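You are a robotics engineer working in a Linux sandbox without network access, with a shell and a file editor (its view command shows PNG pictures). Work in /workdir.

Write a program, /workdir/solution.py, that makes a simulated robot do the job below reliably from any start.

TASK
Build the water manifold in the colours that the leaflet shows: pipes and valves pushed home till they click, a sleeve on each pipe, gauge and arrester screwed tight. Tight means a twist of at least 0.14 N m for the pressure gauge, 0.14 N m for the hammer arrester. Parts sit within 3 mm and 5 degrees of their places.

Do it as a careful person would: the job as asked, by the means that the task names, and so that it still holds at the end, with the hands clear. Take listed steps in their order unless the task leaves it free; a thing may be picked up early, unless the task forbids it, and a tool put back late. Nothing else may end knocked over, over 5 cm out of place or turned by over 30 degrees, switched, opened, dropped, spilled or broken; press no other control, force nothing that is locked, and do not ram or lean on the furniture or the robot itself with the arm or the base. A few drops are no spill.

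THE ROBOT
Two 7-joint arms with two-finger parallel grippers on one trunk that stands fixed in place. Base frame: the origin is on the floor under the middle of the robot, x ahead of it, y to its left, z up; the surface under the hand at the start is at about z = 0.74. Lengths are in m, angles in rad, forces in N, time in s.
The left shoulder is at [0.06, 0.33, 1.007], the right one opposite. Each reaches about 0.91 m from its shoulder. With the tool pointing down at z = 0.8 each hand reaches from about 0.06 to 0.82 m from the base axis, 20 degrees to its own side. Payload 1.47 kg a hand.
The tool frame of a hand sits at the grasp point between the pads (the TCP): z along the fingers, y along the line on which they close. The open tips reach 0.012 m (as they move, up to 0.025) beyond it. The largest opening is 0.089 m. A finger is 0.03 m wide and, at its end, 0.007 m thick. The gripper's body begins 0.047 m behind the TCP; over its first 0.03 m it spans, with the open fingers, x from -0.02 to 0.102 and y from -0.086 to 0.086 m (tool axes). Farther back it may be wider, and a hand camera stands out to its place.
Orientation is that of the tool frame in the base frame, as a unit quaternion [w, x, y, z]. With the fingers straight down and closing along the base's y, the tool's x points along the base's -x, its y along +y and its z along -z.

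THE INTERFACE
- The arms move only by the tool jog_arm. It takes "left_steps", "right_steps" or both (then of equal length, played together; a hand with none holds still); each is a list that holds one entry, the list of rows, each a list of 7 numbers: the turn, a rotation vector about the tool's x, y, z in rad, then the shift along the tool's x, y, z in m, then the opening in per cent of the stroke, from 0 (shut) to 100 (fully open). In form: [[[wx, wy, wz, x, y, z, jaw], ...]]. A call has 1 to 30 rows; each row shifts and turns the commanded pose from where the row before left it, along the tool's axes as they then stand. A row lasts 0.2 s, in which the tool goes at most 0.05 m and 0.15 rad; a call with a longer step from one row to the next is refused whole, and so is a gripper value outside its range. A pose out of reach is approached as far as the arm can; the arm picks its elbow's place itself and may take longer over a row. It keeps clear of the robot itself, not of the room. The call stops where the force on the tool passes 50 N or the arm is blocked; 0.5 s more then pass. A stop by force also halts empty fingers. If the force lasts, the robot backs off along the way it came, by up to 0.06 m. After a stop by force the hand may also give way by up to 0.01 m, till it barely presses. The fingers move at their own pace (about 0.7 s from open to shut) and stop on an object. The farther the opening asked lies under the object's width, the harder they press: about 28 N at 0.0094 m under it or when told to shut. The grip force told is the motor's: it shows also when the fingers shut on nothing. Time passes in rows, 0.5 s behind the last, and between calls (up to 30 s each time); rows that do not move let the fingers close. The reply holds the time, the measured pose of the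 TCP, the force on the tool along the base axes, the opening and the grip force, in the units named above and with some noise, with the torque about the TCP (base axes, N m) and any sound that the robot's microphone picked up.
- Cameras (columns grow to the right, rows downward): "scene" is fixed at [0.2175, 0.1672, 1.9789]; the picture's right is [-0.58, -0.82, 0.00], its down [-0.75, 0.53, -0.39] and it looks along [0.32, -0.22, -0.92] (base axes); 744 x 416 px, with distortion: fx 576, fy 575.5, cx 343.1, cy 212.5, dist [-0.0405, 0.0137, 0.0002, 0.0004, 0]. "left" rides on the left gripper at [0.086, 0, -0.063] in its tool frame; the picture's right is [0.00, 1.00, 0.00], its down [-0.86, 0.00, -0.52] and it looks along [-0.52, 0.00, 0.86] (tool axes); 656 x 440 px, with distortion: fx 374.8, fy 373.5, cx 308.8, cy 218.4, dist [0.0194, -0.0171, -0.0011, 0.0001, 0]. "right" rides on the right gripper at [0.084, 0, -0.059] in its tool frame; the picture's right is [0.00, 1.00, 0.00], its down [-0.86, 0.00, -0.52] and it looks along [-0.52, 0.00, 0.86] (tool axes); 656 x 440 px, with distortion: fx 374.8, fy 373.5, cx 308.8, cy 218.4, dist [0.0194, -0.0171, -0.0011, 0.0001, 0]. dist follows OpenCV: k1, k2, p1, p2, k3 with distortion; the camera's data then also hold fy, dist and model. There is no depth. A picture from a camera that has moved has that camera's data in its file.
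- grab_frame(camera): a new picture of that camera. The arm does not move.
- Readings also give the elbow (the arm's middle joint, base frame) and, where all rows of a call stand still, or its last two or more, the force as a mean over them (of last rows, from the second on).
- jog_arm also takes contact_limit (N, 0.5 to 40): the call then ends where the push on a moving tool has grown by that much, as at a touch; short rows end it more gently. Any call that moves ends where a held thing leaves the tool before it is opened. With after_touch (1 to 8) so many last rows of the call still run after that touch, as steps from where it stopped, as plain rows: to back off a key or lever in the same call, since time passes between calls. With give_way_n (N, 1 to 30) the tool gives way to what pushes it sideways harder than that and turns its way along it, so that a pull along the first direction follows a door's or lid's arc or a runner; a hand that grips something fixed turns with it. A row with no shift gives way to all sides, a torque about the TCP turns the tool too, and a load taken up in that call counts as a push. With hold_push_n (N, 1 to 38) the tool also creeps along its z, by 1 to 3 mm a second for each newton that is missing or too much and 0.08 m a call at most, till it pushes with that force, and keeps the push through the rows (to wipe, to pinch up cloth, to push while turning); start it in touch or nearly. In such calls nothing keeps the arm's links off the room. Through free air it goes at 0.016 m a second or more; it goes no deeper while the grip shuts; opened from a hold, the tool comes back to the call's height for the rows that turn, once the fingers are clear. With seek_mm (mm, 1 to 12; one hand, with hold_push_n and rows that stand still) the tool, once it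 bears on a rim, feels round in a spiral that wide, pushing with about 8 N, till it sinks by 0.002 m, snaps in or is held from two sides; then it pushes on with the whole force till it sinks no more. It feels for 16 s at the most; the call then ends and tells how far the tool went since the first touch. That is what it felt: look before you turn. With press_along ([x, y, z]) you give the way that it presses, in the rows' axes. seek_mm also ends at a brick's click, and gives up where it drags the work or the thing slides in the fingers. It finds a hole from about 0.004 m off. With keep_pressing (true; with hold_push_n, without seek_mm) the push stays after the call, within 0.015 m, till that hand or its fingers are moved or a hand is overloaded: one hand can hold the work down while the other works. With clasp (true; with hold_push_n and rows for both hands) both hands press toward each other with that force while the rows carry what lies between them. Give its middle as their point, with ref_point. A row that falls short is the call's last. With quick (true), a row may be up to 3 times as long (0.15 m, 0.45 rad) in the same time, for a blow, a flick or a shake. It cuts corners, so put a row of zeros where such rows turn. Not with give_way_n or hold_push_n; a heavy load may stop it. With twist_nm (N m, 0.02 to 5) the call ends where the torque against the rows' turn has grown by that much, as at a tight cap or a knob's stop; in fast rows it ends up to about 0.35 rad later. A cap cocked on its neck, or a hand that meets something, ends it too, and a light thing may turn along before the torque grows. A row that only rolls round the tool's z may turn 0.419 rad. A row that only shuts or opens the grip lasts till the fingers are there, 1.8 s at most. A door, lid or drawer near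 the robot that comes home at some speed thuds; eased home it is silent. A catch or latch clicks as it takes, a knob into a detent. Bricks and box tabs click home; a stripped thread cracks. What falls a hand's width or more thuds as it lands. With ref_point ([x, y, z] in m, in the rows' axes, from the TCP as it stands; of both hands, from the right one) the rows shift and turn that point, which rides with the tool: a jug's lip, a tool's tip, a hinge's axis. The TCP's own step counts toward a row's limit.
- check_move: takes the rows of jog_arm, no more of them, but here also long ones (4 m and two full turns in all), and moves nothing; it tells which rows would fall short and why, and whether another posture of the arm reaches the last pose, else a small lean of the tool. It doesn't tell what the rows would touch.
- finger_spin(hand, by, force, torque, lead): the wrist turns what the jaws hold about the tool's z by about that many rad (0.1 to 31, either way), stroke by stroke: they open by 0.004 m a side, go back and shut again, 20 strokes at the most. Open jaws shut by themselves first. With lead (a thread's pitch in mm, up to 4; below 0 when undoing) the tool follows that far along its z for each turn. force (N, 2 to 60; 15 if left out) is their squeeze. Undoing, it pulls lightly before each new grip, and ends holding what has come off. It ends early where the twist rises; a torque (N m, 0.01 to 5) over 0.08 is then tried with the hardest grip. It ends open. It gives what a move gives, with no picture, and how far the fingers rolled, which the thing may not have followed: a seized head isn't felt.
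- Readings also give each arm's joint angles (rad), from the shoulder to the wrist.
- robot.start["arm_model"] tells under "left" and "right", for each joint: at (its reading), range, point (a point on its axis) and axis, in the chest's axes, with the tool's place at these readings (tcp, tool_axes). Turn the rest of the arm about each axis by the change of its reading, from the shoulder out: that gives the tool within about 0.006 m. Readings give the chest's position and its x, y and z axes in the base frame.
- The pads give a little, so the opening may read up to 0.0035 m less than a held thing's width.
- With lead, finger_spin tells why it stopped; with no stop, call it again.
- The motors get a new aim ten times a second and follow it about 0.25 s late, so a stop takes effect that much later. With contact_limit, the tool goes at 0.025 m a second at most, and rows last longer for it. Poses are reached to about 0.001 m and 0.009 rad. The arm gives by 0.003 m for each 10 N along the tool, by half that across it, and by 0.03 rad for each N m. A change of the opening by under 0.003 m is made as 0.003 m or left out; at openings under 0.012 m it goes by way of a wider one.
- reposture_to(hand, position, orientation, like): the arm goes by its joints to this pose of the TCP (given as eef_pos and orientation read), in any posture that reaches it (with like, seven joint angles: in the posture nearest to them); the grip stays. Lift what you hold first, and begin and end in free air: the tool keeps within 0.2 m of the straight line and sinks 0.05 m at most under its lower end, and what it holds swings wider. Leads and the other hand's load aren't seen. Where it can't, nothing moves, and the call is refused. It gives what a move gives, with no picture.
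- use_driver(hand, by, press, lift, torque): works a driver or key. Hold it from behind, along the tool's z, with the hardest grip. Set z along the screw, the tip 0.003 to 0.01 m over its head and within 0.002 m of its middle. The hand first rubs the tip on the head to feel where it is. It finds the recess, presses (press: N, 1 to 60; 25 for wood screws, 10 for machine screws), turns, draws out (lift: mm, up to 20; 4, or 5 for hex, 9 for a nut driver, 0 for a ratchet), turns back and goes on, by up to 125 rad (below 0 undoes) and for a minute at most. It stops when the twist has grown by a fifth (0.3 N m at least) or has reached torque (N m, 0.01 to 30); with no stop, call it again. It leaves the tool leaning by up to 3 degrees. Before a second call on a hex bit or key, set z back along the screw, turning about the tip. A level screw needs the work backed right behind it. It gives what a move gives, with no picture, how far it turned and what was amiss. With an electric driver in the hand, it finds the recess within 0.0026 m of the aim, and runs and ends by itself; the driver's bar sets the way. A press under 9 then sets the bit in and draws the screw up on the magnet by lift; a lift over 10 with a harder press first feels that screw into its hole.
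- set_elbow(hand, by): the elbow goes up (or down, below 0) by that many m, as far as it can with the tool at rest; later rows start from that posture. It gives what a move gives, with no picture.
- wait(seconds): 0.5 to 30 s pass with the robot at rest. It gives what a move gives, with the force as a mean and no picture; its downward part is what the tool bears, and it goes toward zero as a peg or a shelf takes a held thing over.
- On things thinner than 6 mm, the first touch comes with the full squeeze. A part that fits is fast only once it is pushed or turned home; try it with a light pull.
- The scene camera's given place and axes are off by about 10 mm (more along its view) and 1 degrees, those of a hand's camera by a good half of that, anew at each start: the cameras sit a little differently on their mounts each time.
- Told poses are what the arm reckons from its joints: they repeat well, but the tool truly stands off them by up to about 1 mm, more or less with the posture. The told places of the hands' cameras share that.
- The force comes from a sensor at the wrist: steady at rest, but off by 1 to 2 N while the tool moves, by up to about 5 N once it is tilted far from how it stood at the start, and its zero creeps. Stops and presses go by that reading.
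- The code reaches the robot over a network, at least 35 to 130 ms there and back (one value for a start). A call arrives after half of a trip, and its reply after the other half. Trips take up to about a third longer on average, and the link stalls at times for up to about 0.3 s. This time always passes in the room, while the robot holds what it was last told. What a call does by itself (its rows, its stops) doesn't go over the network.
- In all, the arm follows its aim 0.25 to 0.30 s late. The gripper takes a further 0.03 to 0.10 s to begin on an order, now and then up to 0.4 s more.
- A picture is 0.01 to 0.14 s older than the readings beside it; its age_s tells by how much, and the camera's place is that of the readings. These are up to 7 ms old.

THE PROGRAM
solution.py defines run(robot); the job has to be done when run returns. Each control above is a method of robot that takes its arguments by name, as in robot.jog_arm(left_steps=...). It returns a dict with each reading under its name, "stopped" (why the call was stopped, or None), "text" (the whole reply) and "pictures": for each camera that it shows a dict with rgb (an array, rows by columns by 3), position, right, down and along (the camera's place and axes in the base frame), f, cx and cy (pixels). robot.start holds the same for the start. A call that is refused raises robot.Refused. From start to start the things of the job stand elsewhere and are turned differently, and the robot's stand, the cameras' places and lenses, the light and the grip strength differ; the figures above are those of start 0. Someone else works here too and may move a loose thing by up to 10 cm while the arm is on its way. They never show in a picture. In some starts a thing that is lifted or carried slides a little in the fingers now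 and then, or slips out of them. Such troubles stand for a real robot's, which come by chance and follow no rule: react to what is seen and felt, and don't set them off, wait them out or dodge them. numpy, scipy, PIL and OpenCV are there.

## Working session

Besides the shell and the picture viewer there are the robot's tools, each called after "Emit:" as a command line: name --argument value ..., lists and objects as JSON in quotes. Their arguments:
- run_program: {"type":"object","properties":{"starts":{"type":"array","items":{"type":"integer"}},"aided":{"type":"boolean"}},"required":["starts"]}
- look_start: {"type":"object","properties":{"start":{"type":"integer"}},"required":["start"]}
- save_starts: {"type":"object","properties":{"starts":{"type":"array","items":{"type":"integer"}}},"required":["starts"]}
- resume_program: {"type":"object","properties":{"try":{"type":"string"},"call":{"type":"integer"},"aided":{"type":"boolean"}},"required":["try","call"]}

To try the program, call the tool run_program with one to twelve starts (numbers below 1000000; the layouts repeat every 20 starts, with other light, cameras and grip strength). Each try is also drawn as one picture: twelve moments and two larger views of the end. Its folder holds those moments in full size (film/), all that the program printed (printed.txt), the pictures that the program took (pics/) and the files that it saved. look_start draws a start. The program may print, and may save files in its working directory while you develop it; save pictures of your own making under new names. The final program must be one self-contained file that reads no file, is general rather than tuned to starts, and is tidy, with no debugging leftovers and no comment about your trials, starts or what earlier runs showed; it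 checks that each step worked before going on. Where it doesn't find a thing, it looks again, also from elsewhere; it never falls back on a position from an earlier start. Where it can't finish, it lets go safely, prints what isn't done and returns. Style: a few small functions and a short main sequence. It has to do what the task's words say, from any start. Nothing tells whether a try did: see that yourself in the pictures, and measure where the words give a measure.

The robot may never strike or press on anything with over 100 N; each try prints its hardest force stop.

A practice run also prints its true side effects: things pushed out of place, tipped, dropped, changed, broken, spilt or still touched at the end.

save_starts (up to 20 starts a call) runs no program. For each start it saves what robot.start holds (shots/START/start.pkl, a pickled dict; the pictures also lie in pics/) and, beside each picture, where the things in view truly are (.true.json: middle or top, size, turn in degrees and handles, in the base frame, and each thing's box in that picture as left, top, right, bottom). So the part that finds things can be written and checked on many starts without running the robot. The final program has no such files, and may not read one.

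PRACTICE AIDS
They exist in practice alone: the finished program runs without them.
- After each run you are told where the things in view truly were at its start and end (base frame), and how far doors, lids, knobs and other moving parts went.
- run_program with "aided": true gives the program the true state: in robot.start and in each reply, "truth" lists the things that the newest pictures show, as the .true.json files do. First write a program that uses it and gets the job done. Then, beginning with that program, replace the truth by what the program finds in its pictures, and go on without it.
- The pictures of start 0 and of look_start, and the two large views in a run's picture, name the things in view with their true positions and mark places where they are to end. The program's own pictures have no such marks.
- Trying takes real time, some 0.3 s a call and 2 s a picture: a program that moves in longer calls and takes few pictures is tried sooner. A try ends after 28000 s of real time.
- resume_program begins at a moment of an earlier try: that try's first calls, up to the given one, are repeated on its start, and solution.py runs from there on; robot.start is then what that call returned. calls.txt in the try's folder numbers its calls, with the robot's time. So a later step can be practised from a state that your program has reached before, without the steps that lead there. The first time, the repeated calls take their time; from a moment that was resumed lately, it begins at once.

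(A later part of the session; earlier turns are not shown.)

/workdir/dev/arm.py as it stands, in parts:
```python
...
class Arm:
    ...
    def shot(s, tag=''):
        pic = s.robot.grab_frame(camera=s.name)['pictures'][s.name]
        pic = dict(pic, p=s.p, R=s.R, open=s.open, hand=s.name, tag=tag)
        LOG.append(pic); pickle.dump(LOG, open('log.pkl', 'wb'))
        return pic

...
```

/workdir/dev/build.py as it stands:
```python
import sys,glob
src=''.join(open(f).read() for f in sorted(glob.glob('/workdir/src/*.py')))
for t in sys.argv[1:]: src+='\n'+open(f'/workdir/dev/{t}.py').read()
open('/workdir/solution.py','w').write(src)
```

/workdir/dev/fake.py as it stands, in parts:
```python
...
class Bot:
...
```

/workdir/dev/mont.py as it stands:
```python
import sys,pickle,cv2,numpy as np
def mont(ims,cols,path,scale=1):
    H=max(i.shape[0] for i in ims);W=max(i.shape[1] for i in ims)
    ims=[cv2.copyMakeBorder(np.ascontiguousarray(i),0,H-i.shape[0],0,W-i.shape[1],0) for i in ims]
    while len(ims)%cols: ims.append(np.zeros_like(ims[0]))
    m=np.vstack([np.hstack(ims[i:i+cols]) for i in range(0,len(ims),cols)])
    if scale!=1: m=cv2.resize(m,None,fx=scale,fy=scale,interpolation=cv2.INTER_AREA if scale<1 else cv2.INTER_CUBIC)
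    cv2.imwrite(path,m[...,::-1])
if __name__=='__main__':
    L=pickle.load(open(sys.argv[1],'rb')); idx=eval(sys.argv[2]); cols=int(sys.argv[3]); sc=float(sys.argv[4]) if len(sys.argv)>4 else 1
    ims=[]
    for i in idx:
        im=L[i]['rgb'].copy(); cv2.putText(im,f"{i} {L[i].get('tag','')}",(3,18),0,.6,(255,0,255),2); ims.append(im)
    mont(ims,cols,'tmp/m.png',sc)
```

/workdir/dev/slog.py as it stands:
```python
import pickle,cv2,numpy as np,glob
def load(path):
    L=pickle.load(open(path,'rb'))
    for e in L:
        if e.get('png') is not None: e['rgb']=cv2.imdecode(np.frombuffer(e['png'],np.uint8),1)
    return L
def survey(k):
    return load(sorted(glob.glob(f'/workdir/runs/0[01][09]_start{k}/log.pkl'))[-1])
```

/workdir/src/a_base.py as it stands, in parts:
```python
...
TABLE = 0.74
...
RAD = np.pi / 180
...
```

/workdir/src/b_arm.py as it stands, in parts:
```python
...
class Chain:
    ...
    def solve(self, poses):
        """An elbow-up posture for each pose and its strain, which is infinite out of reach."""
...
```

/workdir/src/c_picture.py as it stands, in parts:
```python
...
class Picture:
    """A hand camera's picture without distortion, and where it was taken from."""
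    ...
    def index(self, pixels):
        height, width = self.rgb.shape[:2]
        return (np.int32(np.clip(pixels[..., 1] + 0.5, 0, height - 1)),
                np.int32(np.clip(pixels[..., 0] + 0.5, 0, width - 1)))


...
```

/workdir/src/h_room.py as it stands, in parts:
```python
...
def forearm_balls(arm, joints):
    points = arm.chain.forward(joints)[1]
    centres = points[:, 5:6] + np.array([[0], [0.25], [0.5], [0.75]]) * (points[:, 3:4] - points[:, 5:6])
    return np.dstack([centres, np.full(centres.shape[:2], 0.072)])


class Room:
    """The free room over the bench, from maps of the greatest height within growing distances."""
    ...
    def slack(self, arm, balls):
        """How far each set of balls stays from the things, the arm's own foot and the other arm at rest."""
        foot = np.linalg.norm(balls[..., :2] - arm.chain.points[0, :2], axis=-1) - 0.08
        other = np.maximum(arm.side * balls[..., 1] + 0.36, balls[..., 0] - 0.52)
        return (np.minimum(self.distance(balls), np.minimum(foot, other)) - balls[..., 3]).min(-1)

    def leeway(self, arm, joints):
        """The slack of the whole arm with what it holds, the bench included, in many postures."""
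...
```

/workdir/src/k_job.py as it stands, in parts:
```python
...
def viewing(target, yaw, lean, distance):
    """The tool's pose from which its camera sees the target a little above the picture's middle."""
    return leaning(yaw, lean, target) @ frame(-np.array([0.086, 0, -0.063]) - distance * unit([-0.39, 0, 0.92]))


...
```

```bash
cd /workdir/src; cat j_skills.py k_job.py; cat ../dev/fake.py ../dev/sv.py
```

```text
# ---------------------------------------------------------------- handling one part

def look_around(arm, things):
    """A new picture in which the things and what the hand holds are accounted for."""
    picture = arm.look()
    if arm.held:
        arm.held.pose = picture.tool @ np.linalg.inv(arm.grip)
    for thing in things:
        picture.account_for(thing)
    return picture


def confirm(arm, thing, others):
    """Looks whether a loose part is where it is thought to be, and improves its pose."""
    picture, before = look_around(arm, others), thing.pose
    if thing.refine([picture], SLIDING * 0.7) < 0.2:
        thing.pose = None
        raise Setback("it is not where it was")
    if thing.kind != "valve":
        thing.pose[:3, :3] = frame(turn=np.cross(before[:3, 2], thing.pose[:3, 2]))[:3, :3] @ before[:3, :3]
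    return np.abs(carry(thing.pose, thing.shape.corners) - carry(before, thing.shape.corners)).max()


def measure_grip(arm, others):
    """Looks how the part sits in the fingers: it may have slid or swung between the pads."""
    picture, thing = look_around(arm, others), arm.held
    x, y, z = picture.tool[:3, :3].T
    lever = thing.pose[:3, 3] - carry(picture.tool, along(2, [0.016]))[0]
    play = np.array([[*0.002 * x, 0, 0, 0], [*0.0005 * y, 0, 0, 0], [*0.002 * z, 0, 0, 0],
                     [*0.04 * np.cross(y, lever), *0.04 * y], [0, 0, 0, *0.1 * (thing.kind == "valve") * thing.pose[:3, 2]],
                     np.zeros(6)])
    expected = thing.pose
    thing.pose = polish(thing.shape, expected, [picture], play)
    near, match = thing.pose, thing.match([picture])
    thing.pose = polish(thing.shape, search(thing.shape, expected[None], [picture], 2.5 * play), [picture], play)
    if thing.match([picture]) < match + 0.06:
        thing.pose = near
    arm.grip = np.linalg.inv(thing.pose) @ picture.tool
    if thing.match([picture]) < 0.1:
        raise Setback("it sits badly in the fingers")
    return picture


def take(thing, move, others):
    arm, room = move.arm, Room([*others, thing])
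    arm.set_jaw(STROKE)
    travel(arm, room, overhead(arm, room, thing.pose @ move.grip, move.pick, 0.05)[1])
    if confirm(arm, thing, others) > 0.007:
        raise Setback("it has been moved")
    tool, arm.jaw = thing.pose @ move.grip, move.opening
    arm.move(raised(tool, arm.aim[2, 3] - tool[2, 3]), settle=3)
    if not arm.move(tool, step=0.005, contact_limit=4):
        raise Setback("the fingers met something")
    arm.set_jaw(0)
    if not move.width - 0.005 < arm.opening < move.width + 0.003:
        arm.set_jaw(move.opening)
        thing.pose = None
        raise Setback("the fingers did not close on it")
    arm.held, arm.grip = thing, np.linalg.inv(thing.pose) @ arm.pose
    rise(arm, Room(others), 0.02)


def let_go(arm, things):
    thing = arm.held
    thing.pose, arm.held = arm.pose @ np.linalg.inv(arm.grip), None
    arm.set_jaw(min(STROKE, arm.opening + RELEASE))
    arm.move(overhead(arm, Room(things), arm.pose, arm.joints, 0.05)[0], step=0.012)


def set_down(arm, place, posture, others):
    """Puts the held part on the bench, and looks whether it stays so."""
    thing, room = arm.held, Room(others)
    travel(arm, room, overhead(arm, room, place @ arm.grip, posture, 0.015)[1])
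    measure_grip(arm, others)
    arm.move(raised(place @ arm.grip, arm.aim[2, 3] - (place @ arm.grip)[2, 3]))
    arm.move(raised(place @ arm.grip, 0.006), step=0.005, contact_limit=3)
    if not arm.stopped:
        arm.move(raised(place @ arm.grip, -0.006), step=0.0012, contact_limit=2.5)
    let_go(arm, [*others, thing])
    thing.pose = raised(thing.pose, TABLE - carry(thing.pose, thing.shape.corners)[:, 2].min())
    arm.set_jaw(STROKE)
    confirm(arm, thing, others)


def sight_socket(arm, posture, room, others):
    """Looks at the held part and, past it, at its socket."""
    thing = arm.held
    tool = seat(thing, FITS[thing.kind][0]) @ arm.grip
    aside = frame(-0.03 * unit(tool[:3, 0] * (1, 1, 0))) @ tool
    travel(arm, room, overhead(arm, room, aside, posture, 0.015)[1])
    picture = measure_grip(arm, others)
    thing.socket.pose = polish(thing.socket.shape, thing.socket.pose, [picture], np.diag([0.002, 0.002, 0, 0, 0, 0]))


def insert(arm, move, others):
    """Lowers the held part into its socket as far as it goes freely."""
    thing, room = arm.held, Room(others)
    mouth, bottom, _ = FITS[thing.kind]
    thing.home[:3, :3] = move.place[:3, :3]
    for _ in range(3):
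        sight_socket(arm, move.put, room, others)
        tool = seat(thing, mouth) @ arm.grip
        travel(arm, room, overhead(arm, room, tool, move.put, 0.012)[1])
        arm.told = ""
        arm.move(raised(tool, 0.008), step=0.01, settle=1)
        goal = raised(tool, bottom - mouth - 0.002 * (thing.kind != "sleeve"))
        arm.move(goal, step=0.003, contact_limit=4)
        if arm.pose[2, 3] > tool[2, 3] - 0.0028:
            arm.push(8, rows=3, seek_mm=3)
            arm.aim = arm.pose
            arm.move(raised(arm.pose, min(0, goal[2, 3] - arm.pose[2, 3])), step=0.003, contact_limit=4)
        if arm.pose[2, 3] < tool[2, 3] - 0.0028:
            return
        rise(arm, room, 0.015)
    raise Setback("it does not go into its socket")


def press_on_top(arm, thing):
    """Presses a part home with the shut finger tips."""
    arm.set_jaw(0)
    tool = arm.aim.copy()
    edge = tool[:3, :3] @ (-0.015 * np.sign(tool[2, 0]) * (abs(tool[2, 0]) > 0.05), 0, finger_reach(0))
    tool[:3, 3] = thing.pose[:3, 3] + thing.shape.corners[:, 2].max() * UP - edge
    above = arm.aim
    arm.move(raised(tool, above[2, 3] - tool[2, 3]))
    arm.move(raised(tool, -0.025), step=0.004, contact_limit=6)
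    arm.push(38, rows=15)
    arm.move(raised(arm.aim, above[2, 3] - arm.aim[2, 3]))


def screw_tight(arm):
    thing, arm.held = arm.held, None
    arm.told = ""
    for _ in range(5):
        arm.call("finger_spin", hand=arm.hand, by=31, lead=1.41, torque=0.22)
        if "rose to the torque" in arm.told:
            break
    arm.aim, arm.jaw, arm.held = arm.pose, arm.opening, thing
    return "rose to the torque" in arm.told


def fit(move, others):
    arm, thing = move.arm, move.arm.held
    insert(arm, move, others)
    done = screw_tight(arm) if thing.kind in SCREWED else True
    if thing.kind in ("pipe", "valve") and "snap" not in arm.told:
        arm.push(30)
    let_go(arm, [*others, thing])
    thing.pose = seat(thing, FITS[thing.kind][2])
    for _ in range(2):
        if thing.kind in ("pipe", "valve") and "snap" not in arm.told:
            press_on_top(arm, thing)
    arm.set_jaw(STROKE)
    confirm(arm, thing, others)
    thing.pose, thing.fitted = seat(thing, FITS[thing.kind][2]), done


# ---------------------------------------------------------------- the job

# Views of the left half of the bench: the point looked at (x, y), the tool's yaw and lean (degrees).
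VIEWS = np.array([(0.45, 0.38, 0, 25), (0.76, 0.38, 0, 38), (0.74, 0.10, -25, 45), (0.48, 0.08, -70, 31),
                  (0.52, 0.22, 40, 3), (0.66, 0.28, 20, 60)])
# Where the leaflet's picture of the finished manifold shows each sleeve (mm to the right and up).
SLEEVE_SPOTS = {"red": ((-19.5, 62), (-4.3, 58.8), (11, 56)), "blue": ((-27.3, 48.8), (-11.7, 46), (3.7, 43))}
SLEEVE_COLOURS = ("white", "yellow", "green", "orange", "red", "blue")


def viewing(target, yaw, lean, distance):
    """The tool's pose from which its camera sees the target a little above the picture's middle."""
    return leaning(yaw, lean, target) @ frame(-np.array([0.086, 0, -0.063]) - distance * unit([-0.39, 0, 0.92]))


class Job:
    def __init__(self, robot):
        self.arms = [Arm(robot, hand) for hand in ("left", "right")]
        self.board, self.leaflet, self.rack = self.things = [Thing(kind) for kind in ("board", "leaflet", "rack")]
        self.things, self.parts, self.surveys = list(self.things), [], 0

    def others(self, thing):
        return [other for other in self.things if other is not thing and other.pose is not None]

    def park(self, but=None):
        for arm in self.arms:
            if arm is not but and np.abs(arm.joints - arm.rest).max() > 0.05:
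                travel(arm, Room(self.others(arm.held)), arm.rest)

    def photograph(self):
        """Pictures of the whole bench; each round takes them from somewhat other places."""
        pictures, room = [], Room(self.others(None))
        for arm in self.arms:
            self.park(but=arm)
            arm.set_jaw(STROKE)
            views = VIEWS + min(self.surveys, 1) * DICE.uniform(-1, 1, VIEWS.shape) * (0.04, 0.05, 25, 8)
            x, y, yaw, lean = (views * (1, arm.side, arm.side * RAD, RAD)).T
            postures, strain = arm.chain.solve(viewing(np.column_stack([x, y, 0 * x + TABLE]), yaw, lean, 0.42))
            own = []
            for posture in postures[np.isfinite(strain) & (room.leeway(arm, postures) > 0.015)]:
                travel(arm, room, posture)
                own.append(arm.look())
            if arm.bench_colour is None:
                calibrate(arm, own)
            pictures += own
        self.surveys += 1
        return pictures

    def survey(self, pictures):
        """Checks every thing that isn't fitted against the pictures, and seeks those that are missing."""
        loose = [thing for thing in self.things if not thing.fitted]
        for thing in loose:
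            if thing.pose is not None and thing.match(pictures) < 0:
                thing.pose = None
        for thing in loose:
            if thing.pose is None and locate(thing, pictures, self.others(thing)) < 0.1:
                thing.pose = None

    def read_leaflet(self):
        """The colours of the sleeves on each bar, from the inlet end on."""
        target = carry(self.leaflet.pose, np.array([on_leaflet(0, 50)]) / 1000)[0]
        yaw, lean, distance = (grid.ravel() for grid in np.meshgrid(np.arange(-30, 31, 15) * RAD, (55 * RAD, 65 * RAD), (0.22, 0.26, 0.3)))
        tools = np.array([viewing(target, *view) for view in zip(yaw, lean, distance)])
        room, views = Room(self.others(None)), []
        for arm in self.arms:
            costs, postures = room.rate(arm, tools, STROKE, STROKE)
            costs += 10 * distance + np.where(room.leeway(arm, postures) > 0.02, 0, np.inf)
            views += [(cost, arm, posture) for cost, posture in zip(costs, postures) if np.isfinite(cost)]
        votes = 0
        for _, arm, posture in sorted(views, key=lambda view: view[0])[:6]:
            self.park(but=arm)
            travel(arm, room, posture)
            votes += sleeve_votes(arm.look(), self.leaflet)
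            if np.sort(votes)[..., -1].min() > 30 > np.sort(votes)[..., -2].max():
                break
        return dict(zip(SLEEVE_SPOTS, np.array(SLEEVE_COLOURS)[votes.argmax(-1)].tolist()))

    def list_parts(self, sleeves):
        """The parts in the leaflet's order, each with its socket and the part that has to be there before it."""
        def part(kind, colour, socket, needs=None):
            thing = Thing(kind, colour)
            thing.home, thing.socket, thing.needs = self.board.pose.copy(), socket, needs
            return thing

        def on_board(kind, colour, y):
            return Thing(kind, colour if kind == "port" else None, self.board.pose @ frame((BARS[colour] / 1000, y / 1000, 0)))

        gauge = part("gauge", None, on_board("thread", "blue", THREAD))
        arrester = part("arrester", None, on_board("thread", "red", THREAD), gauge)
        pipes = [part("pipe", colour, on_board("port", colour, y)) for colour in BARS for y in PORTS]
        stubs = [Thing("pipe", pipe.colour, seat(pipe, FITS["pipe"][2])) for pipe in pipes]
        rings = [part("sleeve", *facts) for facts in zip(sleeves["red"] + sleeves["blue"], stubs, pipes)]
        valves = [part("valve", stub.colour, stub, ring) for stub, ring in zip(stubs, rings)]
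        self.parts = [gauge, arrester, *pipes, *rings, *valves]
        self.things += [*pipes, gauge, arrester, *valves, *sorted(rings, key=lambda ring: ring.colour == "white")]

    def share_out(self):
        """Gives parts that are alike to their sockets in the order from left to right."""
        for sort in {(part.kind, part.colour) for part in self.parts}:
            alike = [part for part in self.parts if (part.kind, part.colour) == sort and part.pose is not None]
            poses = sorted((part.pose for part in alike), key=lambda pose: pose[1, 3])
            for part, pose in zip(sorted(alike, key=lambda part: part.socket.pose[1, 3]), poses):
                part.pose = pose

    def planner(self, part, whim=0.0):
        return Planner(self.arms, part, Room(self.others(part)), whim)

    def hemmed_in_later(self, part):
        """Whether the parts that are fitted before it will make it much harder to take."""
        earlier = [Thing(other.kind, other.colour, seat(other, FITS[other.kind][2])) for other in self.parts[:self.parts.index(part)]]
        now, later = (min(options.cost.min(initial=np.inf) for _, options, _ in Planner(self.arms, part, Room(things)).picks(part.pose))
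                      for things in (self.others(part), self.others(part) + earlier))
        return later > now + 0.7

    def next_move(self, part, whim, may_fit):
        """The next move for the part, or else one that takes a neighbour out of its way."""
        near = sorted((other for other in self.parts if other.pose is not None and not other.fitted and gap(other.pose, part.pose) < 0.13),
                      key=lambda other: gap(other.pose, part.pose))
        for thing in near:
            move = self.planner(thing, whim).plan(thing.pose, may_fit=may_fit and thing is part)
            if np.isfinite(move.cost):
                return thing, move
        part.pose = None
        raise Setback("no hand can take it")

    def carry_out(self, thing, move):
        others = self.others(thing)
        self.park(but=move.arm)
        take(thing, move, others)
        if move.final:
            fit(move, others)
        else:
            set_down(move.arm, move.place, move.put, others)

    def recover(self):
        """Gets the hands empty and free after a setback."""
        for arm in self.arms:
            rise(arm, Room(self.others(arm.held)))
            if arm.held:
                thing = arm.held
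                planner = self.planner(thing)
                options = Grasps(arm.grip[None], *np.array([[arm.opening], [arm.opening], [0], [0]]))
                move = min((planner.best_move([(arm, options, arm.joints[None])], partial(places_for, spot), False)
                            for spot in planner.room.spots(arm.pose[1, 3]) for places_for in (planner.stood_at, planner.laid_at)), key=lambda move: move.cost)
                set_down(arm, move.place, move.put, self.others(thing))

    def work_on(self, part, may_fit=True):
        """Fits a part, or only moves it to a free spot, and tries again after setbacks."""
        setbacks = 0
        for _ in range(12):
            try:
                self.recover()
                if part.pose is None:
                    self.survey(self.photograph())
                    continue
                thing, move = self.next_move(part, 0.3 * setbacks, may_fit)
                self.carry_out(thing, move)
                if part.fitted or (thing is part and not may_fit):
                    return
            except Setback as setback:
                setbacks += 1
                print(f"{part}: {setback}")


def sleeve_votes(picture, leaflet):
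    """How much each spot of a sleeve on the leaflet looks like each colour."""
    pose = polish(leaflet.shape, leaflet.pose, [picture], SLIDING * 0.5)
    points = np.array([[on_leaflet(right + dx, up + dy) for dx in (-1, 0, 1) for dy in (-0.6, 0, 0.6)]
                       for spots in SLEEVE_SPOTS.values() for right, up in spots]) / 1000
    v, u = picture.index(picture.project(carry(pose, points))[0])
    votes = picture.evidence[[MATERIALS.index(colour) for colour in SLEEVE_COLOURS]][:, v, u].mean(-1)
    return votes.T.reshape(2, 3, -1)


def run(robot):
    job = Job(robot)
    job.park()
    pictures = job.photograph()
    job.survey(pictures)
    job.list_parts(job.read_leaflet())
    job.survey(pictures)
    job.share_out()
    for part in job.parts:
        if part.pose is not None and job.hemmed_in_later(part):
            job.work_on(part, may_fit=False)
    for part in job.parts:
        if part.needs is None or part.needs.fitted:
            job.work_on(part)
    job.park()
    missing = [str(part) for part in job.parts if not part.fitted]
    print("Not fitted: " + ", ".join(missing) if missing else "The manifold is built.")
from sv import *
import sys
class Bot:
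    class Refused(Exception): pass
    def __init__(s,k): s.start=pickle.load(open(f'/workdir/shots/{k}/start.pkl','rb')); s.start.setdefault('stopped',None); s.start.setdefault('text','')
def job_for(k):
    job=Job(Bot(k)); F=found(k)
    for t,f in zip(job.things,F): t.pose=f.pose
    job.list_parts({'red':['white','yellow','green'],'blue':['white','green','orange']})
    F=F[3:]
    for t in job.things[3:]:
        f=next(f for f in F if (f.kind,f.colour)==(t.kind,t.colour)); F.remove(f); t.pose=f.pose
    job.share_out(); return job
def lean_of(T): return np.degrees(np.arctan2(T[2,0],-T[2,2]))
def say(job,t,m):
    a,b=t.pose@m.grip,m.place@m.grip
    return f"{t.kind[0]}{m.arm.hand[0].upper()}{'F' if m.final else 'S' if m.place[2,2]>.9 or m.place[2,2]<-.9 else 'L'}({lean_of(a):.0f},{lean_of(b):.0f}){m.cost:.1f}"
def sim(k):
    job=job_for(k); out=[]; t0=time.time()
    def work(p,may_fit=True):
        for _ in range(5):
            try: t,m=job.next_move(p,0,may_fit)
            except Setback: out.append(f'**FAIL {p}**'); return
            out.append(('' if t is p else '+')+say(job,t,m)); t.pose=m.place
            if m.final: t.home[:3,:3]=m.place[:3,:3]; t.pose=seat(t,FITS[t.kind][2]); t.fitted=True
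            if p.fitted or (t is p and not may_fit): return
        out.append('**LOOP**')
    for p in job.parts:
        if p.pose is not None and job.hemmed_in_later(p): work(p,False)
    out.append('|')
    for p in job.parts: work(p)
    print(k,f'{time.time()-t0:.0f}s',*out,flush=True)
if __name__=='__main__':
    for k in eval(sys.argv[1]): sim(k)
import glob,types,pickle,os,json,time
from slog import *
exec(''.join(open(f).read() for f in sorted(glob.glob('/workdir/src/*.py'))))
np.set_printoptions(precision=2,suppress=True,linewidth=200)
def pics(k,cal=True,L=None):
    L=L or survey(k); arms={h:types.SimpleNamespace(hand=h,mount_error=np.zeros(6),bench_colour=None,held=None) for h in('left','right')}; P=[]
    for e in L:
        a=arms[e['hand']]; a.pose=e['pose']; a.opening=e['opening']; P.append(Picture(e,a))
    if cal:
        C=pickle.load(open('/workdir/tmp/cal.pkl','rb'))
        for h in arms:
            arms[h].mount_error=C[k,h]
            arms[h].bench_colour=np.median(np.vstack([p.rgb[:280:4,::4].reshape(-1,3) for p in P[:12] if p.arm.hand==h]),0)
    return arms,P
def truth(k): return json.load(open(f'/workdir/shots/{k}/pics/000_scene.true.json'))['things']
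from mont import mont
def overlay(p,things,centre,r,s=400,gain=True):
    (px,),(d,)=p.project(np.array([centre])); h=r*375/d; k=s/2/h
    M=np.array([[1/k,0,px[0]-h],[0,1/k,px[1]-h]])
    im=cv2.warpAffine(p.rgb,M,(s,s),flags=cv2.INTER_CUBIC|cv2.WARP_INVERSE_MAP)
    im=np.clip(im/p.arm.bench_colour*(180,170,155),0,255).astype(np.uint8)
    for sh,T in things:
        pts,dirs,m=sh.outline((np.linalg.inv(T)@p.camera)[:3,3])
        if not len(pts): continue
        for u in (p.project(carry(T,pts))[0]-px+h)*k: cv2.circle(im,(int(u[0]*16),int(u[1]*16)),16,(0,255,255),-1,cv2.LINE_AA,4)
    return im
def old(run):
    L=pickle.load(open(f'/workdir/runs/{run}_start0/log.pkl','rb'))
    for e in L: e['pose']=frame(e['p'],turn_of(np.array(e['R']))); e['opening']=e['open']
    arms,P0=pics(0); P=[]
    for e in L:
        a=arms[e['hand']]; a.pose=e['pose']; a.opening=e['opening']; P.append(Picture(e,a)); P[-1].tag=e.get('tag','')
    return P
COL=np.array([(255,0,0),(255,140,0),(150,70,30),(160,140,0),(255,255,0),(0,200,0),(0,60,255),(255,255,255),(170,170,220),(60,0,90),(230,190,150),(60,60,60),(0,0,0)],np.uint8)
def labels(p):
    e=p.evidence[:-1]; l=COL[e.argmax(0)]; l[e.max(0)<=0]=(110,110,110); l[p.depth<.13]//=2; return l
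def draw(p,things,k=1):
    im=cv2.resize(p.rgb,None,fx=k,fy=k,interpolation=2)
    for t in things:
        if t.pose is None: continue
        pts,dirs,m=t.shape.outline((np.linalg.inv(t.pose)@p.camera)[:3,3])
        if len(pts):
            for u in (p.project(carry(t.pose,pts))[0]+.5)*k-.5:
                if abs(u).max()<3000: cv2.circle(im,(int(u[0]*16),int(u[1]*16)),8,(0,255,255),-1,cv2.LINE_AA,4)
    return im
def found(k): return [Thing(*f) for f in pickle.load(open(f'/workdir/tmp/found{k}.pkl','rb'))]
```

```bash
cd /workdir; cat dev/t_survey.py dev/slog.py dev/mont.py; ls runs | tail -30; ls runs/008_start0 | head -20; head -c 1500 runs/008_start0/calls.txt; python3 -c "
import json;d=json.load(open('shots/6/pics/000_scene.true.json'));print(json.dumps(d)[:3000])"
```

```text
import pickle
LOG = []
class Picture:
    def __init__(self, shot, arm):
        LOG.append(dict(shot, rgb=None, png=cv2.imencode('.png', shot['rgb'])[1].tobytes(), pose=arm.pose, opening=arm.opening, hand=arm.hand))
def view_pose(target, yaw, lean, distance):
    pose = leaning(yaw, lean)
    pose[:3, 3] = np.array(target) - pose[:3, :3] @ (np.array([.086, 0, -.063]) + distance * unit([-.39, 0, .92]))
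    return pose
SURVEY = [(.45, .38, 0, 25, .42), (.76, .38, 0, 38, .42), (.74, .10, -25, 45, .42), (.48, .08, -70, 31, .40), (.52, .22, 40, 3, .40), (.66, .28, 20, 60, .42)]
def run(robot):
    arms = [Arm(robot, h) for h in ('left', 'right')]
    def to(a, pose):
        q, s = a.chain.solve(pose[None])
        try: a.repose(q[0])
        except robot.Refused as e: print('REFUSED', e)
        if np.abs(a.joints - q[0]).max() > .05 or a.stopped: print('DIFF', a.joints, a.stopped)
    park = lambda a: leaning(0, .3, (.36, .42 * a.side, 1.08))
    for a in arms: to(a, park(a))
    for a in arms:
        for x, y, yaw, lean, d in SURVEY:
            to(a, view_pose((x, y * a.side, TABLE), yaw * a.side * RAD, lean * RAD, d)); a.look()
        if a.hand == 'right':
            to(a, leaning(12 * RAD, 62 * RAD, (.68, -.07, .93))); a.look()
        to(a, park(a))
    pickle.dump(LOG, open('log.pkl', 'wb'))
import pickle,cv2,numpy as np,glob
def load(path):
    L=pickle.load(open(path,'rb'))
    for e in L:
        if e.get('png') is not None: e['rgb']=cv2.imdecode(np.frombuffer(e['png'],np.uint8),1)
    return L
def survey(k):
    return load(sorted(glob.glob(f'/workdir/runs/0[01][09]_start{k}/log.pkl'))[-1])
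import sys,pickle,cv2,numpy as np
def mont(ims,cols,path,scale=1):
    H=max(i.shape[0] for i in ims);W=max(i.shape[1] for i in ims)
    ims=[cv2.copyMakeBorder(np.ascontiguousarray(i),0,H-i.shape[0],0,W-i.shape[1],0) for i in ims]
    while len(ims)%cols: ims.append(np.zeros_like(ims[0]))
    m=np.vstack([np.hstack(ims[i:i+cols]) for i in range(0,len(ims),cols)])
    if scale!=1: m=cv2.resize(m,None,fx=scale,fy=scale,interpolation=cv2.INTER_AREA if scale<1 else cv2.INTER_CUBIC)
    cv2.imwrite(path,m[...,::-1])
if __name__=='__main__':
    L=pickle.load(open(sys.argv[1],'rb')); idx=eval(sys.argv[2]); cols=int(sys.argv[3]); sc=float(sys.argv[4]) if len(sys.argv)>4 else 1
    ims=[]
    for i in idx:
        im=L[i]['rgb'].copy(); cv2.putText(im,f"{i} {L[i].get('tag','')}",(3,18),0,.6,(255,0,255),2); ims.append(im)
    mont(ims,cols,'tmp/m.png',sc)
002_start1
003_start0
004_start0
005_start0
006_start0
007_start0
008_start0
009_start0
009_start1
009_start2
009_start3
009_start4
009_start5
009_start6
009_start7
009_start8
009_start9
010_start10
010_start11
010_start12
010_start13
010_start14
010_start15
010_start16
010_start17
010_start18
010_start19
calls.txt
film
film.png
log.pkl
pics
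printed.txt
solution.py
1 3.5 s reposture_to
2 4.7 s jog_arm
3 6.0 s jog_arm
4 6.0 s grab_frame
5 7.3 s jog_arm
6 8.5 s jog_arm
7 8.6 s grab_frame
8 10.5 s reposture_to
9 12.1 s jog_arm
10 12.2 s grab_frame
11 14.6 s jog_arm
12 14.7 s grab_frame
13 17.3 s jog_arm
14 17.4 s grab_frame
15 20.1 s jog_arm
16 21.9 s jog_arm
17 24.2 s jog_arm
18 25.2 s jog_arm
19 25.3 s grab_frame
20 25.4 s grab_frame
21 27.5 s reposture_to
22 29.3 s jog_arm
23 30.7 s jog_arm
24 30.8 s grab_frame
25 32.9 s jog_arm
26 34.1 s jog_arm
27 34.2 s grab_frame
28 36.7 s reposture_to
29 37.5 s jog_arm
30 37.6 s grab_frame
31 39.1 s jog_arm
32 39.2 s grab_frame
33 41.3 s jog_arm
34 42.5 s jog_arm
35 42.6 s grab_frame
36 42.7 s grab_frame
37 46.0 s reposture_to
38 47.2 s jog_arm
39 48.8 s jog_arm
40 48.9 s grab_frame
41 50.6 s jog_arm
42 50.8 s grab_frame
43 52.4 s jog_arm
44 52.5 s grab_frame
45 52.6 s grab_frame
46 55.7 s reposture_to
47 55.8 s grab_frame
48 57.0 s jog_arm
49 59.0 s jog_arm
50 59.1 s grab_frame
51 60.1 s jog_arm
52 61.4 s jog_arm
53 61.4 s grab_frame
54 61.6 s grab_frame
55 62.8 s jog_arm
56 65.1 s reposture_to
57 66.2 s jog_arm
58 67.8 s jog_arm
59 67.8 s grab_frame
60 69.3 s jog_arm
61 70.9 s jog_arm
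62 71.0 s grab_frame
63 73.1 s reposture_to
64 74.7 s jog_arm
65 74.8 s grab_frame
66 76.1 s jog_arm
67 76.2 s grab_frame
68 77.2 s jog_arm
69 78.5 s jog_arm
70 78.5 s grab_frame
71 78.6 s grab_frame
72 80.4 s reposture_to
73 81.4 s jog_arm
74 82.9 s jog_arm
75 83.0 s grab_frame
76 84.2 s jog_arm
77 85.8 s jog_arm
7{"time_s": 0.0, "things": [{"name": "marker sleeve", "centre": [0.472, 0.113, 0.75], "size": [0.024, 0.022, 0.02], "yaw": -85.0, "tilt": 0, "foot_top_z": [0.74, 0.76]}, {"name": "marker sleeve", "centre": [0.411, 0.295, 0.75], "size": [0.024, 0.022, 0.02], "yaw": -169.0, "tilt": 0, "foot_top_z": [0.74, 0.76]}, {"name": "marker sleeve", "centre": [0.766, 0.29, 0.75], "size": [0.024, 0.022, 0.02], "yaw": 170.0, "tilt": 0, "foot_top_z": [0.74, 0.76], "box": [236, 171, 246, 180]}, {"name": "marker sleeve", "centre": [0.494, 0.332, 0.75], "size": [0.024, 0.022, 0.02], "yaw": -15.0, "tilt": 0, "foot_top_z": [0.74, 0.76]}, {"name": "marker sleeve", "centre": [0.567, 0.475, 0.75], "size": [0.024, 0.022, 0.02], "yaw": 84.0, "tilt": 0, "foot_top_z": [0.74, 0.76], "box": [217, 264, 226, 273]}, {"name": "marker sleeve", "centre": [0.686, 0.225, 0.75], "size": [0.024, 0.022, 0.02], "yaw": 159.0, "tilt": 0, "foot_top_z": [0.74, 0.76], "box": [270, 181, 280, 190]}, {"name": "pipe stub", "centre": [0.557, 0.329, 0.793], "size": [0.016, 0.016, 0.09], "yaw": -90.0, "tilt": 0, "foot_top_z": [0.748, 0.838], "box": [258, 237, 269, 245]}, {"name": "pipe stub", "centre": [0.557, 0.281, 0.793], "size": [0.016, 0.016, 0.09], "yaw": -90.0, "tilt": 0, "foot_top_z": [0.748, 0.838], "box": [274, 227, 284, 236]}, {"name": "pipe stub", "centre": [0.557, 0.233, 0.793], "size": [0.016, 0.016, 0.09], "yaw": -90.0, "tilt": 0, "foot_top_z": [0.748, 0.838], "box": [289, 217, 298, 226]}, {"name":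 "pipe stub", "centre": [0.613, 0.329, 0.793], "size": [0.016, 0.016, 0.09], "yaw": -90.0, "tilt": 0, "foot_top_z": [0.748, 0.838], "box": [247, 219, 259, 229]}, {"name": "pipe stub", "centre": [0.613, 0.281, 0.793], "size": [0.016, 0.016, 0.09], "yaw": -90.0, "tilt": 0, "foot_top_z": [0.748, 0.838], "box": [263, 209, 273, 219]}, {"name": "pipe stub", "centre": [0.613, 0.233, 0.793], "size": [0.016, 0.016, 0.09], "yaw": -90.0, "tilt": 0, "foot_top_z": [0.748, 0.838], "box": [279, 199, 288, 210]}, {"name": "shut-off valve", "centre": [0.632, -0.263, 0.751], "size": [0.027, 0.042, 0.07], "yaw": 45.0, "tilt": 90, "foot_top_z": [0.732, 0.77], "box": [414, 101, 431, 126]}, {"name": "shut-off valve", "centre": [0.732, -0.295, 0.751], "size": [0.027, 0.042, 0.07], "yaw": -127.0, "tilt": 90, "foot_top_z": [0.732, 0.77], "box": [405, 69, 419, 94]}, {"name": "shut-off valve", "centre": [0.462, -0.375, 0.751], "size": [0.027, 0.042, 0.07], "yaw": -67.0, "tilt": 90, "foot_top_z": [0.732, 0.77]}, {"name": "shut-off valve", "centre": [0.488, -0.189, 0.751], "size": [0.027, 0.042, 0.07], "yaw": 97.0, "tilt": 90, "foot_top_z": [0.732, 0.77], "box": [422, 152, 444, 175]}]}
```

```bash
cd /workdir; cat > dev/t_log.py <<'EOF'
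import pickle, time, traceback
LOG, _JOB, _N = [], [], [0, 0.0]
def _state():
    return [(t.kind, t.colour, None if t.pose is None else t.pose.copy(), t.fitted) for t in _JOB[0].things] if _JOB else []
def note(what, **k): LOG.append(dict(what=what, n=_N[0], t=_N[1], **k))
class _Robot:
    def __init__(s, r): s.r, s.start, s.Refused = r, r.start, r.Refused
    def __getattr__(s, name):
        def f(**k):
            try: rep = getattr(s.r, name)(**k)
            except s.r.Refused as e:
                _N[0] += 1; note('refused', name=name, args=k, text=str(e)); raise
            _N[0] += 1; _N[1] = rep.get('time', _N[1])
            note('call', name=name, args=k, rep={a: b for a, b in rep.items() if a != 'pictures'})
            return rep
        return f
_P = Picture.__init__
def _pi(s, shot, arm):
    _P(s, shot, arm); s.no = len(LOG)
    note('pic', shot=dict(shot, rgb=None), png=cv2.imencode('.png', shot['rgb'])[1].tobytes(), pose=arm.pose, opening=arm.opening, hand=arm.hand)
Picture.__init__ = _pi
_J = Job.__init__
def _ji(s, robot): _J(s, robot); _JOB[:] = [s]
Job.__init__ = _ji
def _brief(x):
    if isinstance(x, Thing): return str(x)
    if isinstance(x, Arm): return x.hand
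    if isinstance(x, Move): return x._replace(arm=x.arm and x.arm.hand)._asdict()
    if isinstance(x, (np.ndarray, float, int, bool, str, dict, np.floating, np.bool_)) or x is None: return x
    if isinstance(x, tuple): return [_brief(y) for y in x]
    return type(x).__name__
def _extra():
    j = _JOB[0]
    return dict(state=_state(), arms={a.hand: dict(grip=a.grip, held=a.held and j.things.index(a.held), pose=a.pose, mount=a.mount_error, bench=a.bench_colour) for a in j.arms},
                sockets=[p.socket.pose.copy() for p in j.parts], cpu=time.process_time())
def _wrap(f, name):
    def g(*a, **k):
        note('in', name=name, args=[_brief(x) for x in a], **_extra())
        try: r = f(*a, **k)
        except Exception as e:
            note('exc', name=name, text=repr(e), **_extra()); raise
        note('out', name=name, res=_brief(r), **_extra()); return r
    return g
for _n in 'confirm measure_grip take let_go set_down sight_socket insert press_on_top screw_tight fit snap_home check_seat'.split():
    if _n in globals(): globals()[_n] = _wrap(globals()[_n], _n)
for _n in 'survey read_leaflet next_move recover work_on'.split():
    if hasattr(Job, _n): setattr(Job, _n, _wrap(getattr(Job, _n), _n))
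_run = run
def run(robot):
    note('start', rep={a: b for a, b in robot.start.items() if a != 'pictures'})
    try: _run(_Robot(robot))
    except Exception: print(traceback.format_exc()[-900:])
    finally:
        note('end', **_extra()); pickle.dump(LOG, open('log.pkl', 'wb'))
EOF
python3 dev/build.py t_log && python3 -c "import solution"
```

```text
(no output)
```

Emit:
run_program --starts '[0,1,5,9]' --aided true

```text
start 0: the program ran to its end; ended at 15 s after 8 calls; force stops 0; side effects: none; picture: runs/011_start0/film.png
truly, at the start (base frame, m): marker sleeve middle [0.749, 0.05, 0.75], turned 14.0 degrees; marker sleeve middle [0.396, -0.01, 0.75], turned -22.0 degrees; marker sleeve middle [0.823, 0.088, 0.75], turned -155.0 degrees; marker sleeve middle [0.478, 0.125, 0.75], turned 135.0 degrees; marker sleeve middle [0.773, -0.068, 0.75], turned 179.0 degrees; marker sleeve middle [0.677, 0.144, 0.75], turned -56.0 degrees; pipe stub middle [0.557, 0.179, 0.793], turned -90.0 degrees; pipe stub middle [0.557, 0.131, 0.793], turned -90.0 degrees; pipe stub middle [0.557, 0.083, 0.793], turned -90.0 degrees; pipe stub middle [0.613, 0.179, 0.793], turned -90.0 degrees; pipe stub middle [0.613, 0.131, 0.793], turned -90.0 degrees; pipe stub middle [0.613, 0.083, 0.793], turned -90.0 degrees; shut-off valve middle [0.441, -0.405, 0.751], turned 2.0 degrees; shut-off valve middle [0.609, -0.52, 0.751], turned -158.0 degrees; shut-off valve middle [0.454, -0.313, 0.751], turned -167.0 degrees; shut-off valve middle [0.768, -0.196, 0.751], turned -58.0 degrees
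truly, at the end (base frame, m): marker sleeve middle [0.749, 0.05, 0.75], turned 14.0 degrees; marker sleeve middle [0.396, -0.01, 0.75], turned -22.0 degrees; marker sleeve middle [0.823, 0.088, 0.75], turned -155.0 degrees; marker sleeve middle [0.478, 0.125, 0.75], turned 135.0 degrees; marker sleeve middle [0.773, -0.068, 0.75], turned 179.0 degrees; marker sleeve middle [0.677, 0.144, 0.75], turned -56.0 degrees; pipe stub middle [0.557, 0.179, 0.793], turned -90.0 degrees; pipe stub middle [0.557, 0.131, 0.793], turned -90.0 degrees; pipe stub middle [0.557, 0.083, 0.793], turned -90.0 degrees; pipe stub middle [0.613, 0.179, 0.793], turned -90.0 degrees; pipe stub middle [0.613, 0.131, 0.793], turned -90.0 degrees; pipe stub middle [0.613, 0.083, 0.793], turned -90.0 degrees; shut-off valve middle [0.441, -0.405, 0.751], turned 2.0 degrees; shut-off valve middle [0.609, -0.52, 0.751], turned -158.0 degrees; shut-off valve middle [0.454, -0.313, 0.751], turned -167.0 degrees; shut-off valve middle [0.768, -0.196, 0.751], turned -58.0 degrees
Traceback (most recent call last):
  File "solution.py", line 1377, in run
    try: _run(_Robot(robot))
         ~~~~^^^^^^^^^^^^^^^
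  File "solution.py", line 1312, in run
    pictures = job.photograph()
  File "solution.py", line 1178, in photograph
    calibrate(arm, own)
    ~~~~~~~~~^^^^^^^^^^
  File "solution.py", line 324, in calibrate
    poses_a, poses_b, rays_a, rays_b = matched_rays(pictures)
    ^^^^^^^^^^^^^^^^^^^^^^^^^^^^^^^^
ValueError: not enough values to unpack (expected 4, got 0)

start 1: the program ran to its end; ended at 9 s after 5 calls; force stops 0; side effects: none; picture: runs/011_start1/film.png
truly, at the start (base frame, m): marker sleeve middle [0.487, 0.298, 0.75], turned 141.0 degrees; marker sleeve middle [0.829, 0.162, 0.75], turned 85.0 degrees; marker sleeve middle [0.498, -0.025, 0.75], turned 87.0 degrees; marker sleeve middle [0.702, 0.222, 0.75], turned -90.0 degrees; marker sleeve middle [0.428, 0.121, 0.75], turned -99.0 degrees; marker sleeve middle [0.787, 0.058, 0.75], turned -169.0 degrees; pipe stub middle [0.581, 0.271, 0.793], turned -94.0 degrees; pipe stub middle [0.577, 0.223, 0.793], turned -94.0 degrees; pipe stub middle [0.574, 0.175, 0.793], turned -94.0 degrees; pipe stub middle [0.637, 0.267, 0.793], turned -94.0 degrees; pipe stub middle [0.633, 0.219, 0.793], turned -94.0 degrees; pipe stub middle [0.63, 0.171, 0.793], turned -94.0 degrees; shut-off valve middle [0.767, -0.138, 0.751], turned -178.0 degrees; shut-off valve middle [0.432, -0.147, 0.751], turned -70.0 degrees; shut-off valve middle [0.625, -0.291, 0.775], turned -109.0 degrees; shut-off valve middle [0.614, -0.382, 0.751], turned -19.0 degrees
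truly, at the end (base frame, m): marker sleeve middle [0.487, 0.298, 0.75], turned 141.0 degrees; marker sleeve middle [0.829, 0.162, 0.75], turned 85.0 degrees; marker sleeve middle [0.498, -0.025, 0.75], turned 87.0 degrees; marker sleeve middle [0.702, 0.222, 0.75], turned -90.0 degrees; marker sleeve middle [0.428, 0.121, 0.75], turned -99.0 degrees; marker sleeve middle [0.787, 0.058, 0.75], turned -169.0 degrees; pipe stub middle [0.581, 0.271, 0.793], turned -94.0 degrees; pipe stub middle [0.577, 0.223, 0.793], turned -94.0 degrees; pipe stub middle [0.574, 0.175, 0.793], turned -94.0 degrees; pipe stub middle [0.637, 0.267, 0.793], turned -94.0 degrees; pipe stub middle [0.633, 0.219, 0.793], turned -94.0 degrees; pipe stub middle [0.63, 0.171, 0.793], turned -94.0 degrees; shut-off valve middle [0.767, -0.138, 0.751], turned -178.0 degrees; shut-off valve middle [0.432, -0.147, 0.751], turned -70.0 degrees; shut-off valve middle [0.625, -0.291, 0.775], turned -109.0 degrees; shut-off valve middle [0.614, -0.382, 0.751], turned -19.0 degrees
Traceback (most recent call last):
  File "solution.py", line 1377, in run
    try: _run(_Robot(robot))
         ~~~~^^^^^^^^^^^^^^^
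  File "solution.py", line 1312, in run
    pictures = job.photograph()
  File "solution.py", line 1178, in photograph
    calibrate(arm, own)
    ~~~~~~~~~^^^^^^^^^^
  File "solution.py", line 324, in calibrate
    poses_a, poses_b, rays_a, rays_b = matched_rays(pictures)
    ^^^^^^^^^^^^^^^^^^^^^^^^^^^^^^^^
ValueError: not enough values to unpack (expected 4, got 0)

start 5: the program ran to its end; ended at 9 s after 5 calls; force stops 0; side effects: none; picture: runs/011_start5/film.png
truly, at the start (base frame, m): marker sleeve middle [0.759, 0.039, 0.75], turned 82.0 degrees; marker sleeve middle [0.4, 0.139, 0.75], turned 144.0 degrees; marker sleeve middle [0.435, 0.278, 0.75], turned 94.0 degrees; marker sleeve middle [0.81, 0.292, 0.75], turned 21.0 degrees; marker sleeve middle [0.796, -0.088, 0.75], turned 179.0 degrees; marker sleeve middle [0.443, 0.191, 0.75], turned -80.0 degrees; pipe stub middle [0.54, 0.419, 0.793], turned -84.0 degrees; pipe stub middle [0.546, 0.371, 0.793], turned -84.0 degrees; pipe stub middle [0.551, 0.323, 0.793], turned -84.0 degrees; pipe stub middle [0.596, 0.425, 0.793], turned -84.0 degrees; pipe stub middle [0.601, 0.377, 0.793], turned -84.0 degrees; pipe stub middle [0.607, 0.33, 0.793], turned -84.0 degrees; shut-off valve middle [0.493, -0.378, 0.751], turned -147.0 degrees; shut-off valve middle [0.655, -0.481, 0.751], turned -176.0 degrees; shut-off valve middle [0.43, -0.2, 0.751], turned -62.0 degrees; shut-off valve middle [0.758, 0.133, 0.751], turned 142.0 degrees
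truly, at the end (base frame, m): marker sleeve middle [0.759, 0.039, 0.75], turned 82.0 degrees; marker sleeve middle [0.4, 0.139, 0.75], turned 144.0 degrees; marker sleeve middle [0.435, 0.278, 0.75], turned 94.0 degrees; marker sleeve middle [0.81, 0.292, 0.75], turned 21.0 degrees; marker sleeve middle [0.796, -0.088, 0.75], turned 179.0 degrees; marker sleeve middle [0.443, 0.191, 0.75], turned -80.0 degrees; pipe stub middle [0.54, 0.419, 0.793], turned -84.0 degrees; pipe stub middle [0.546, 0.371, 0.793], turned -84.0 degrees; pipe stub middle [0.551, 0.323, 0.793], turned -84.0 degrees; pipe stub middle [0.596, 0.425, 0.793], turned -84.0 degrees; pipe stub middle [0.601, 0.377, 0.793], turned -84.0 degrees; pipe stub middle [0.607, 0.33, 0.793], turned -84.0 degrees; shut-off valve middle [0.493, -0.378, 0.751], turned -147.0 degrees; shut-off valve middle [0.655, -0.481, 0.751], turned -176.0 degrees; shut-off valve middle [0.43, -0.2, 0.751], turned -62.0 degrees; shut-off valve middle [0.758, 0.133, 0.751], turned 142.0 degrees
Traceback (most recent call last):
  File "solution.py", line 1377, in run
    try: _run(_Robot(robot))
         ~~~~^^^^^^^^^^^^^^^
  File "solution.py", line 1312, in run
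    pictures = job.photograph()
  File "solution.py", line 1178, in photograph
    calibrate(arm, own)
    ~~~~~~~~~^^^^^^^^^^
  File "solution.py", line 324, in calibrate
    poses_a, poses_b, rays_a, rays_b = matched_rays(pictures)
    ^^^^^^^^^^^^^^^^^^^^^^^^^^^^^^^^
ValueError: not enough values to unpack (expected 4, got 0)

start 9: the program ran to its end; ended at 9 s after 5 calls; force stops 0; side effects: none; picture: runs/011_start9/film.png
truly, at the start (base frame, m): marker sleeve middle [0.903, 0.284, 0.75], turned 81.0 degrees; marker sleeve middle [0.667, 0.52, 0.75], turned -2.0 degrees; marker sleeve middle [0.518, 0.069, 0.75], turned -173.0 degrees; marker sleeve middle [0.578, 0.56, 0.75], turned -176.0 degrees; marker sleeve middle [0.451, 0.123, 0.75], turned 43.0 degrees; marker sleeve middle [0.517, 0.247, 0.75], turned 25.0 degrees; pipe stub middle [0.612, 0.364, 0.793], turned -83.0 degrees; pipe stub middle [0.618, 0.316, 0.793], turned -83.0 degrees; pipe stub middle [0.623, 0.268, 0.793], turned -83.0 degrees; pipe stub middle [0.668, 0.37, 0.793], turned -83.0 degrees; pipe stub middle [0.673, 0.322, 0.793], turned -83.0 degrees; pipe stub middle [0.679, 0.275, 0.793], turned -83.0 degrees; shut-off valve middle [0.604, -0.303, 0.751], turned 96.0 degrees; shut-off valve middle [0.518, -0.094, 0.751], turned -63.0 degrees; shut-off valve middle [0.59, -0.391, 0.751], turned 115.0 degrees; shut-off valve middle [0.416, -0.151, 0.751], turned -150.0 degrees
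truly, at the end (base frame, m): marker sleeve middle [0.903, 0.284, 0.75], turned 81.0 degrees; marker sleeve middle [0.667, 0.52, 0.75], turned -2.0 degrees; marker sleeve middle [0.518, 0.069, 0.75], turned -173.0 degrees; marker sleeve middle [0.578, 0.56, 0.75], turned -176.0 degrees; marker sleeve middle [0.451, 0.123, 0.75], turned 43.0 degrees; marker sleeve middle [0.517, 0.247, 0.75], turned 25.0 degrees; pipe stub middle [0.612, 0.364, 0.793], turned -83.0 degrees; pipe stub middle [0.618, 0.316, 0.793], turned -83.0 degrees; pipe stub middle [0.623, 0.268, 0.793], turned -83.0 degrees; pipe stub middle [0.668, 0.37, 0.793], turned -83.0 degrees; pipe stub middle [0.673, 0.322, 0.793], turned -83.0 degrees; pipe stub middle [0.679, 0.275, 0.793], turned -83.0 degrees; shut-off valve middle [0.604, -0.303, 0.751], turned 96.0 degrees; shut-off valve middle [0.518, -0.094, 0.751], turned -63.0 degrees; shut-off valve middle [0.59, -0.391, 0.751], turned 115.0 degrees; shut-off valve middle [0.416, -0.151, 0.751], turned -150.0 degrees
Traceback (most recent call last):
  File "solution.py", line 1377, in run
    try: _run(_Robot(robot))
         ~~~~^^^^^^^^^^^^^^^
  File "solution.py", line 1312, in run
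    pictures = job.photograph()
  File "solution.py", line 1178, in photograph
    calibrate(arm, own)
    ~~~~~~~~~^^^^^^^^^^
  File "solution.py", line 324, in calibrate
    poses_a, poses_b, rays_a, rays_b = matched_rays(pictures)
    ^^^^^^^^^^^^^^^^^^^^^^^^^^^^^^^^
ValueError: not enough values to unpack (expected 4, got 0)
```

```bash
cd /workdir/dev; cat > x.py <<'EOF'
from fake import *
job=Job(Bot(0)); room=Room([])
for arm in job.arms:
    x, y, yaw, lean = (VIEWS * (1, arm.side, arm.side * RAD, RAD)).T
    tools=viewing(np.column_stack([x, y, 0 * x + TABLE]), yaw, lean, 0.42)
    postures, strain = arm.chain.solve(tools)
    print(tools[:,:3,3],strain,room.leeway(arm,postures)*1000, postures)
    b=forearm_balls(arm,postures); print(b[0], room.slack(arm,b)*1000)
EOF
OMP_NUM_THREADS=1 python3 x.py
```

```text
[[0.38 0.38 1.07]
 [0.62 0.38 1.04]
 [0.58 0.17 1.02]
 [0.45 0.17 1.06]
 [0.57 0.26 1.07]
 [0.43 0.2  0.97]] [0.05 0.02 0.27 0.11 0.04 0.71] [-130.76  -48.36  -67.36 -131.13   11.89 -127.63] [[-0.14 -0.89 -0.05  2.61  0.05  0.99 -0.2 ]
 [-0.07 -0.11 -0.02  2.23  0.16  0.37 -0.22]
 [ 0.46 -0.16 -0.13  2.4   0.48  0.14 -0.56]
 [ 0.36 -0.45 -0.16  2.35  0.46  0.99 -1.23]
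 [ 0.17  0.08 -0.01  1.67 -0.04  1.36  0.86]
 [ 0.52 -0.51  0.15  2.78 -1.41  0.77  2.07]]
[[ 0.21  0.37  1.26  0.07]
 [ 0.13  0.35  1.25  0.07]
 [ 0.04  0.34  1.25  0.07]
 [-0.05  0.32  1.24  0.07]] [-130.76  -48.36  -67.36 -131.13   11.89 -127.63]
[[ 0.38 -0.38  1.07]
 [ 0.62 -0.38  1.04]
 [ 0.58 -0.17  1.02]
 [ 0.45 -0.17  1.06]
 [ 0.57 -0.26  1.07]
 [ 0.43 -0.2   0.97]] [0.05 0.02 0.27 0.11 0.04 0.71] [-130.94  -48.24  -67.41 -131.08   12.03 -127.42] [[-0.14 -0.89 -0.05  2.61  0.05  0.99 -0.2 ]
 [-0.07 -0.11 -0.02  2.23  0.16  0.37 -0.22]
 [ 0.46 -0.16 -0.13  2.4   0.48  0.14 -0.57]
 [ 0.36 -0.45 -0.16  2.35  0.46  0.99 -1.23]
 [ 0.17  0.08 -0.01  1.66 -0.04  1.36  0.86]
 [ 0.52 -0.51  0.15  2.78 -1.41  0.77  2.07]]
[[ 0.21 -0.37  1.26  0.07]
 [ 0.13 -0.35  1.25  0.07]
 [ 0.04 -0.33  1.25  0.07]
 [-0.05 -0.32  1.24  0.07]] [-130.94  -48.24  -67.41 -131.08   12.03 -127.42]
```

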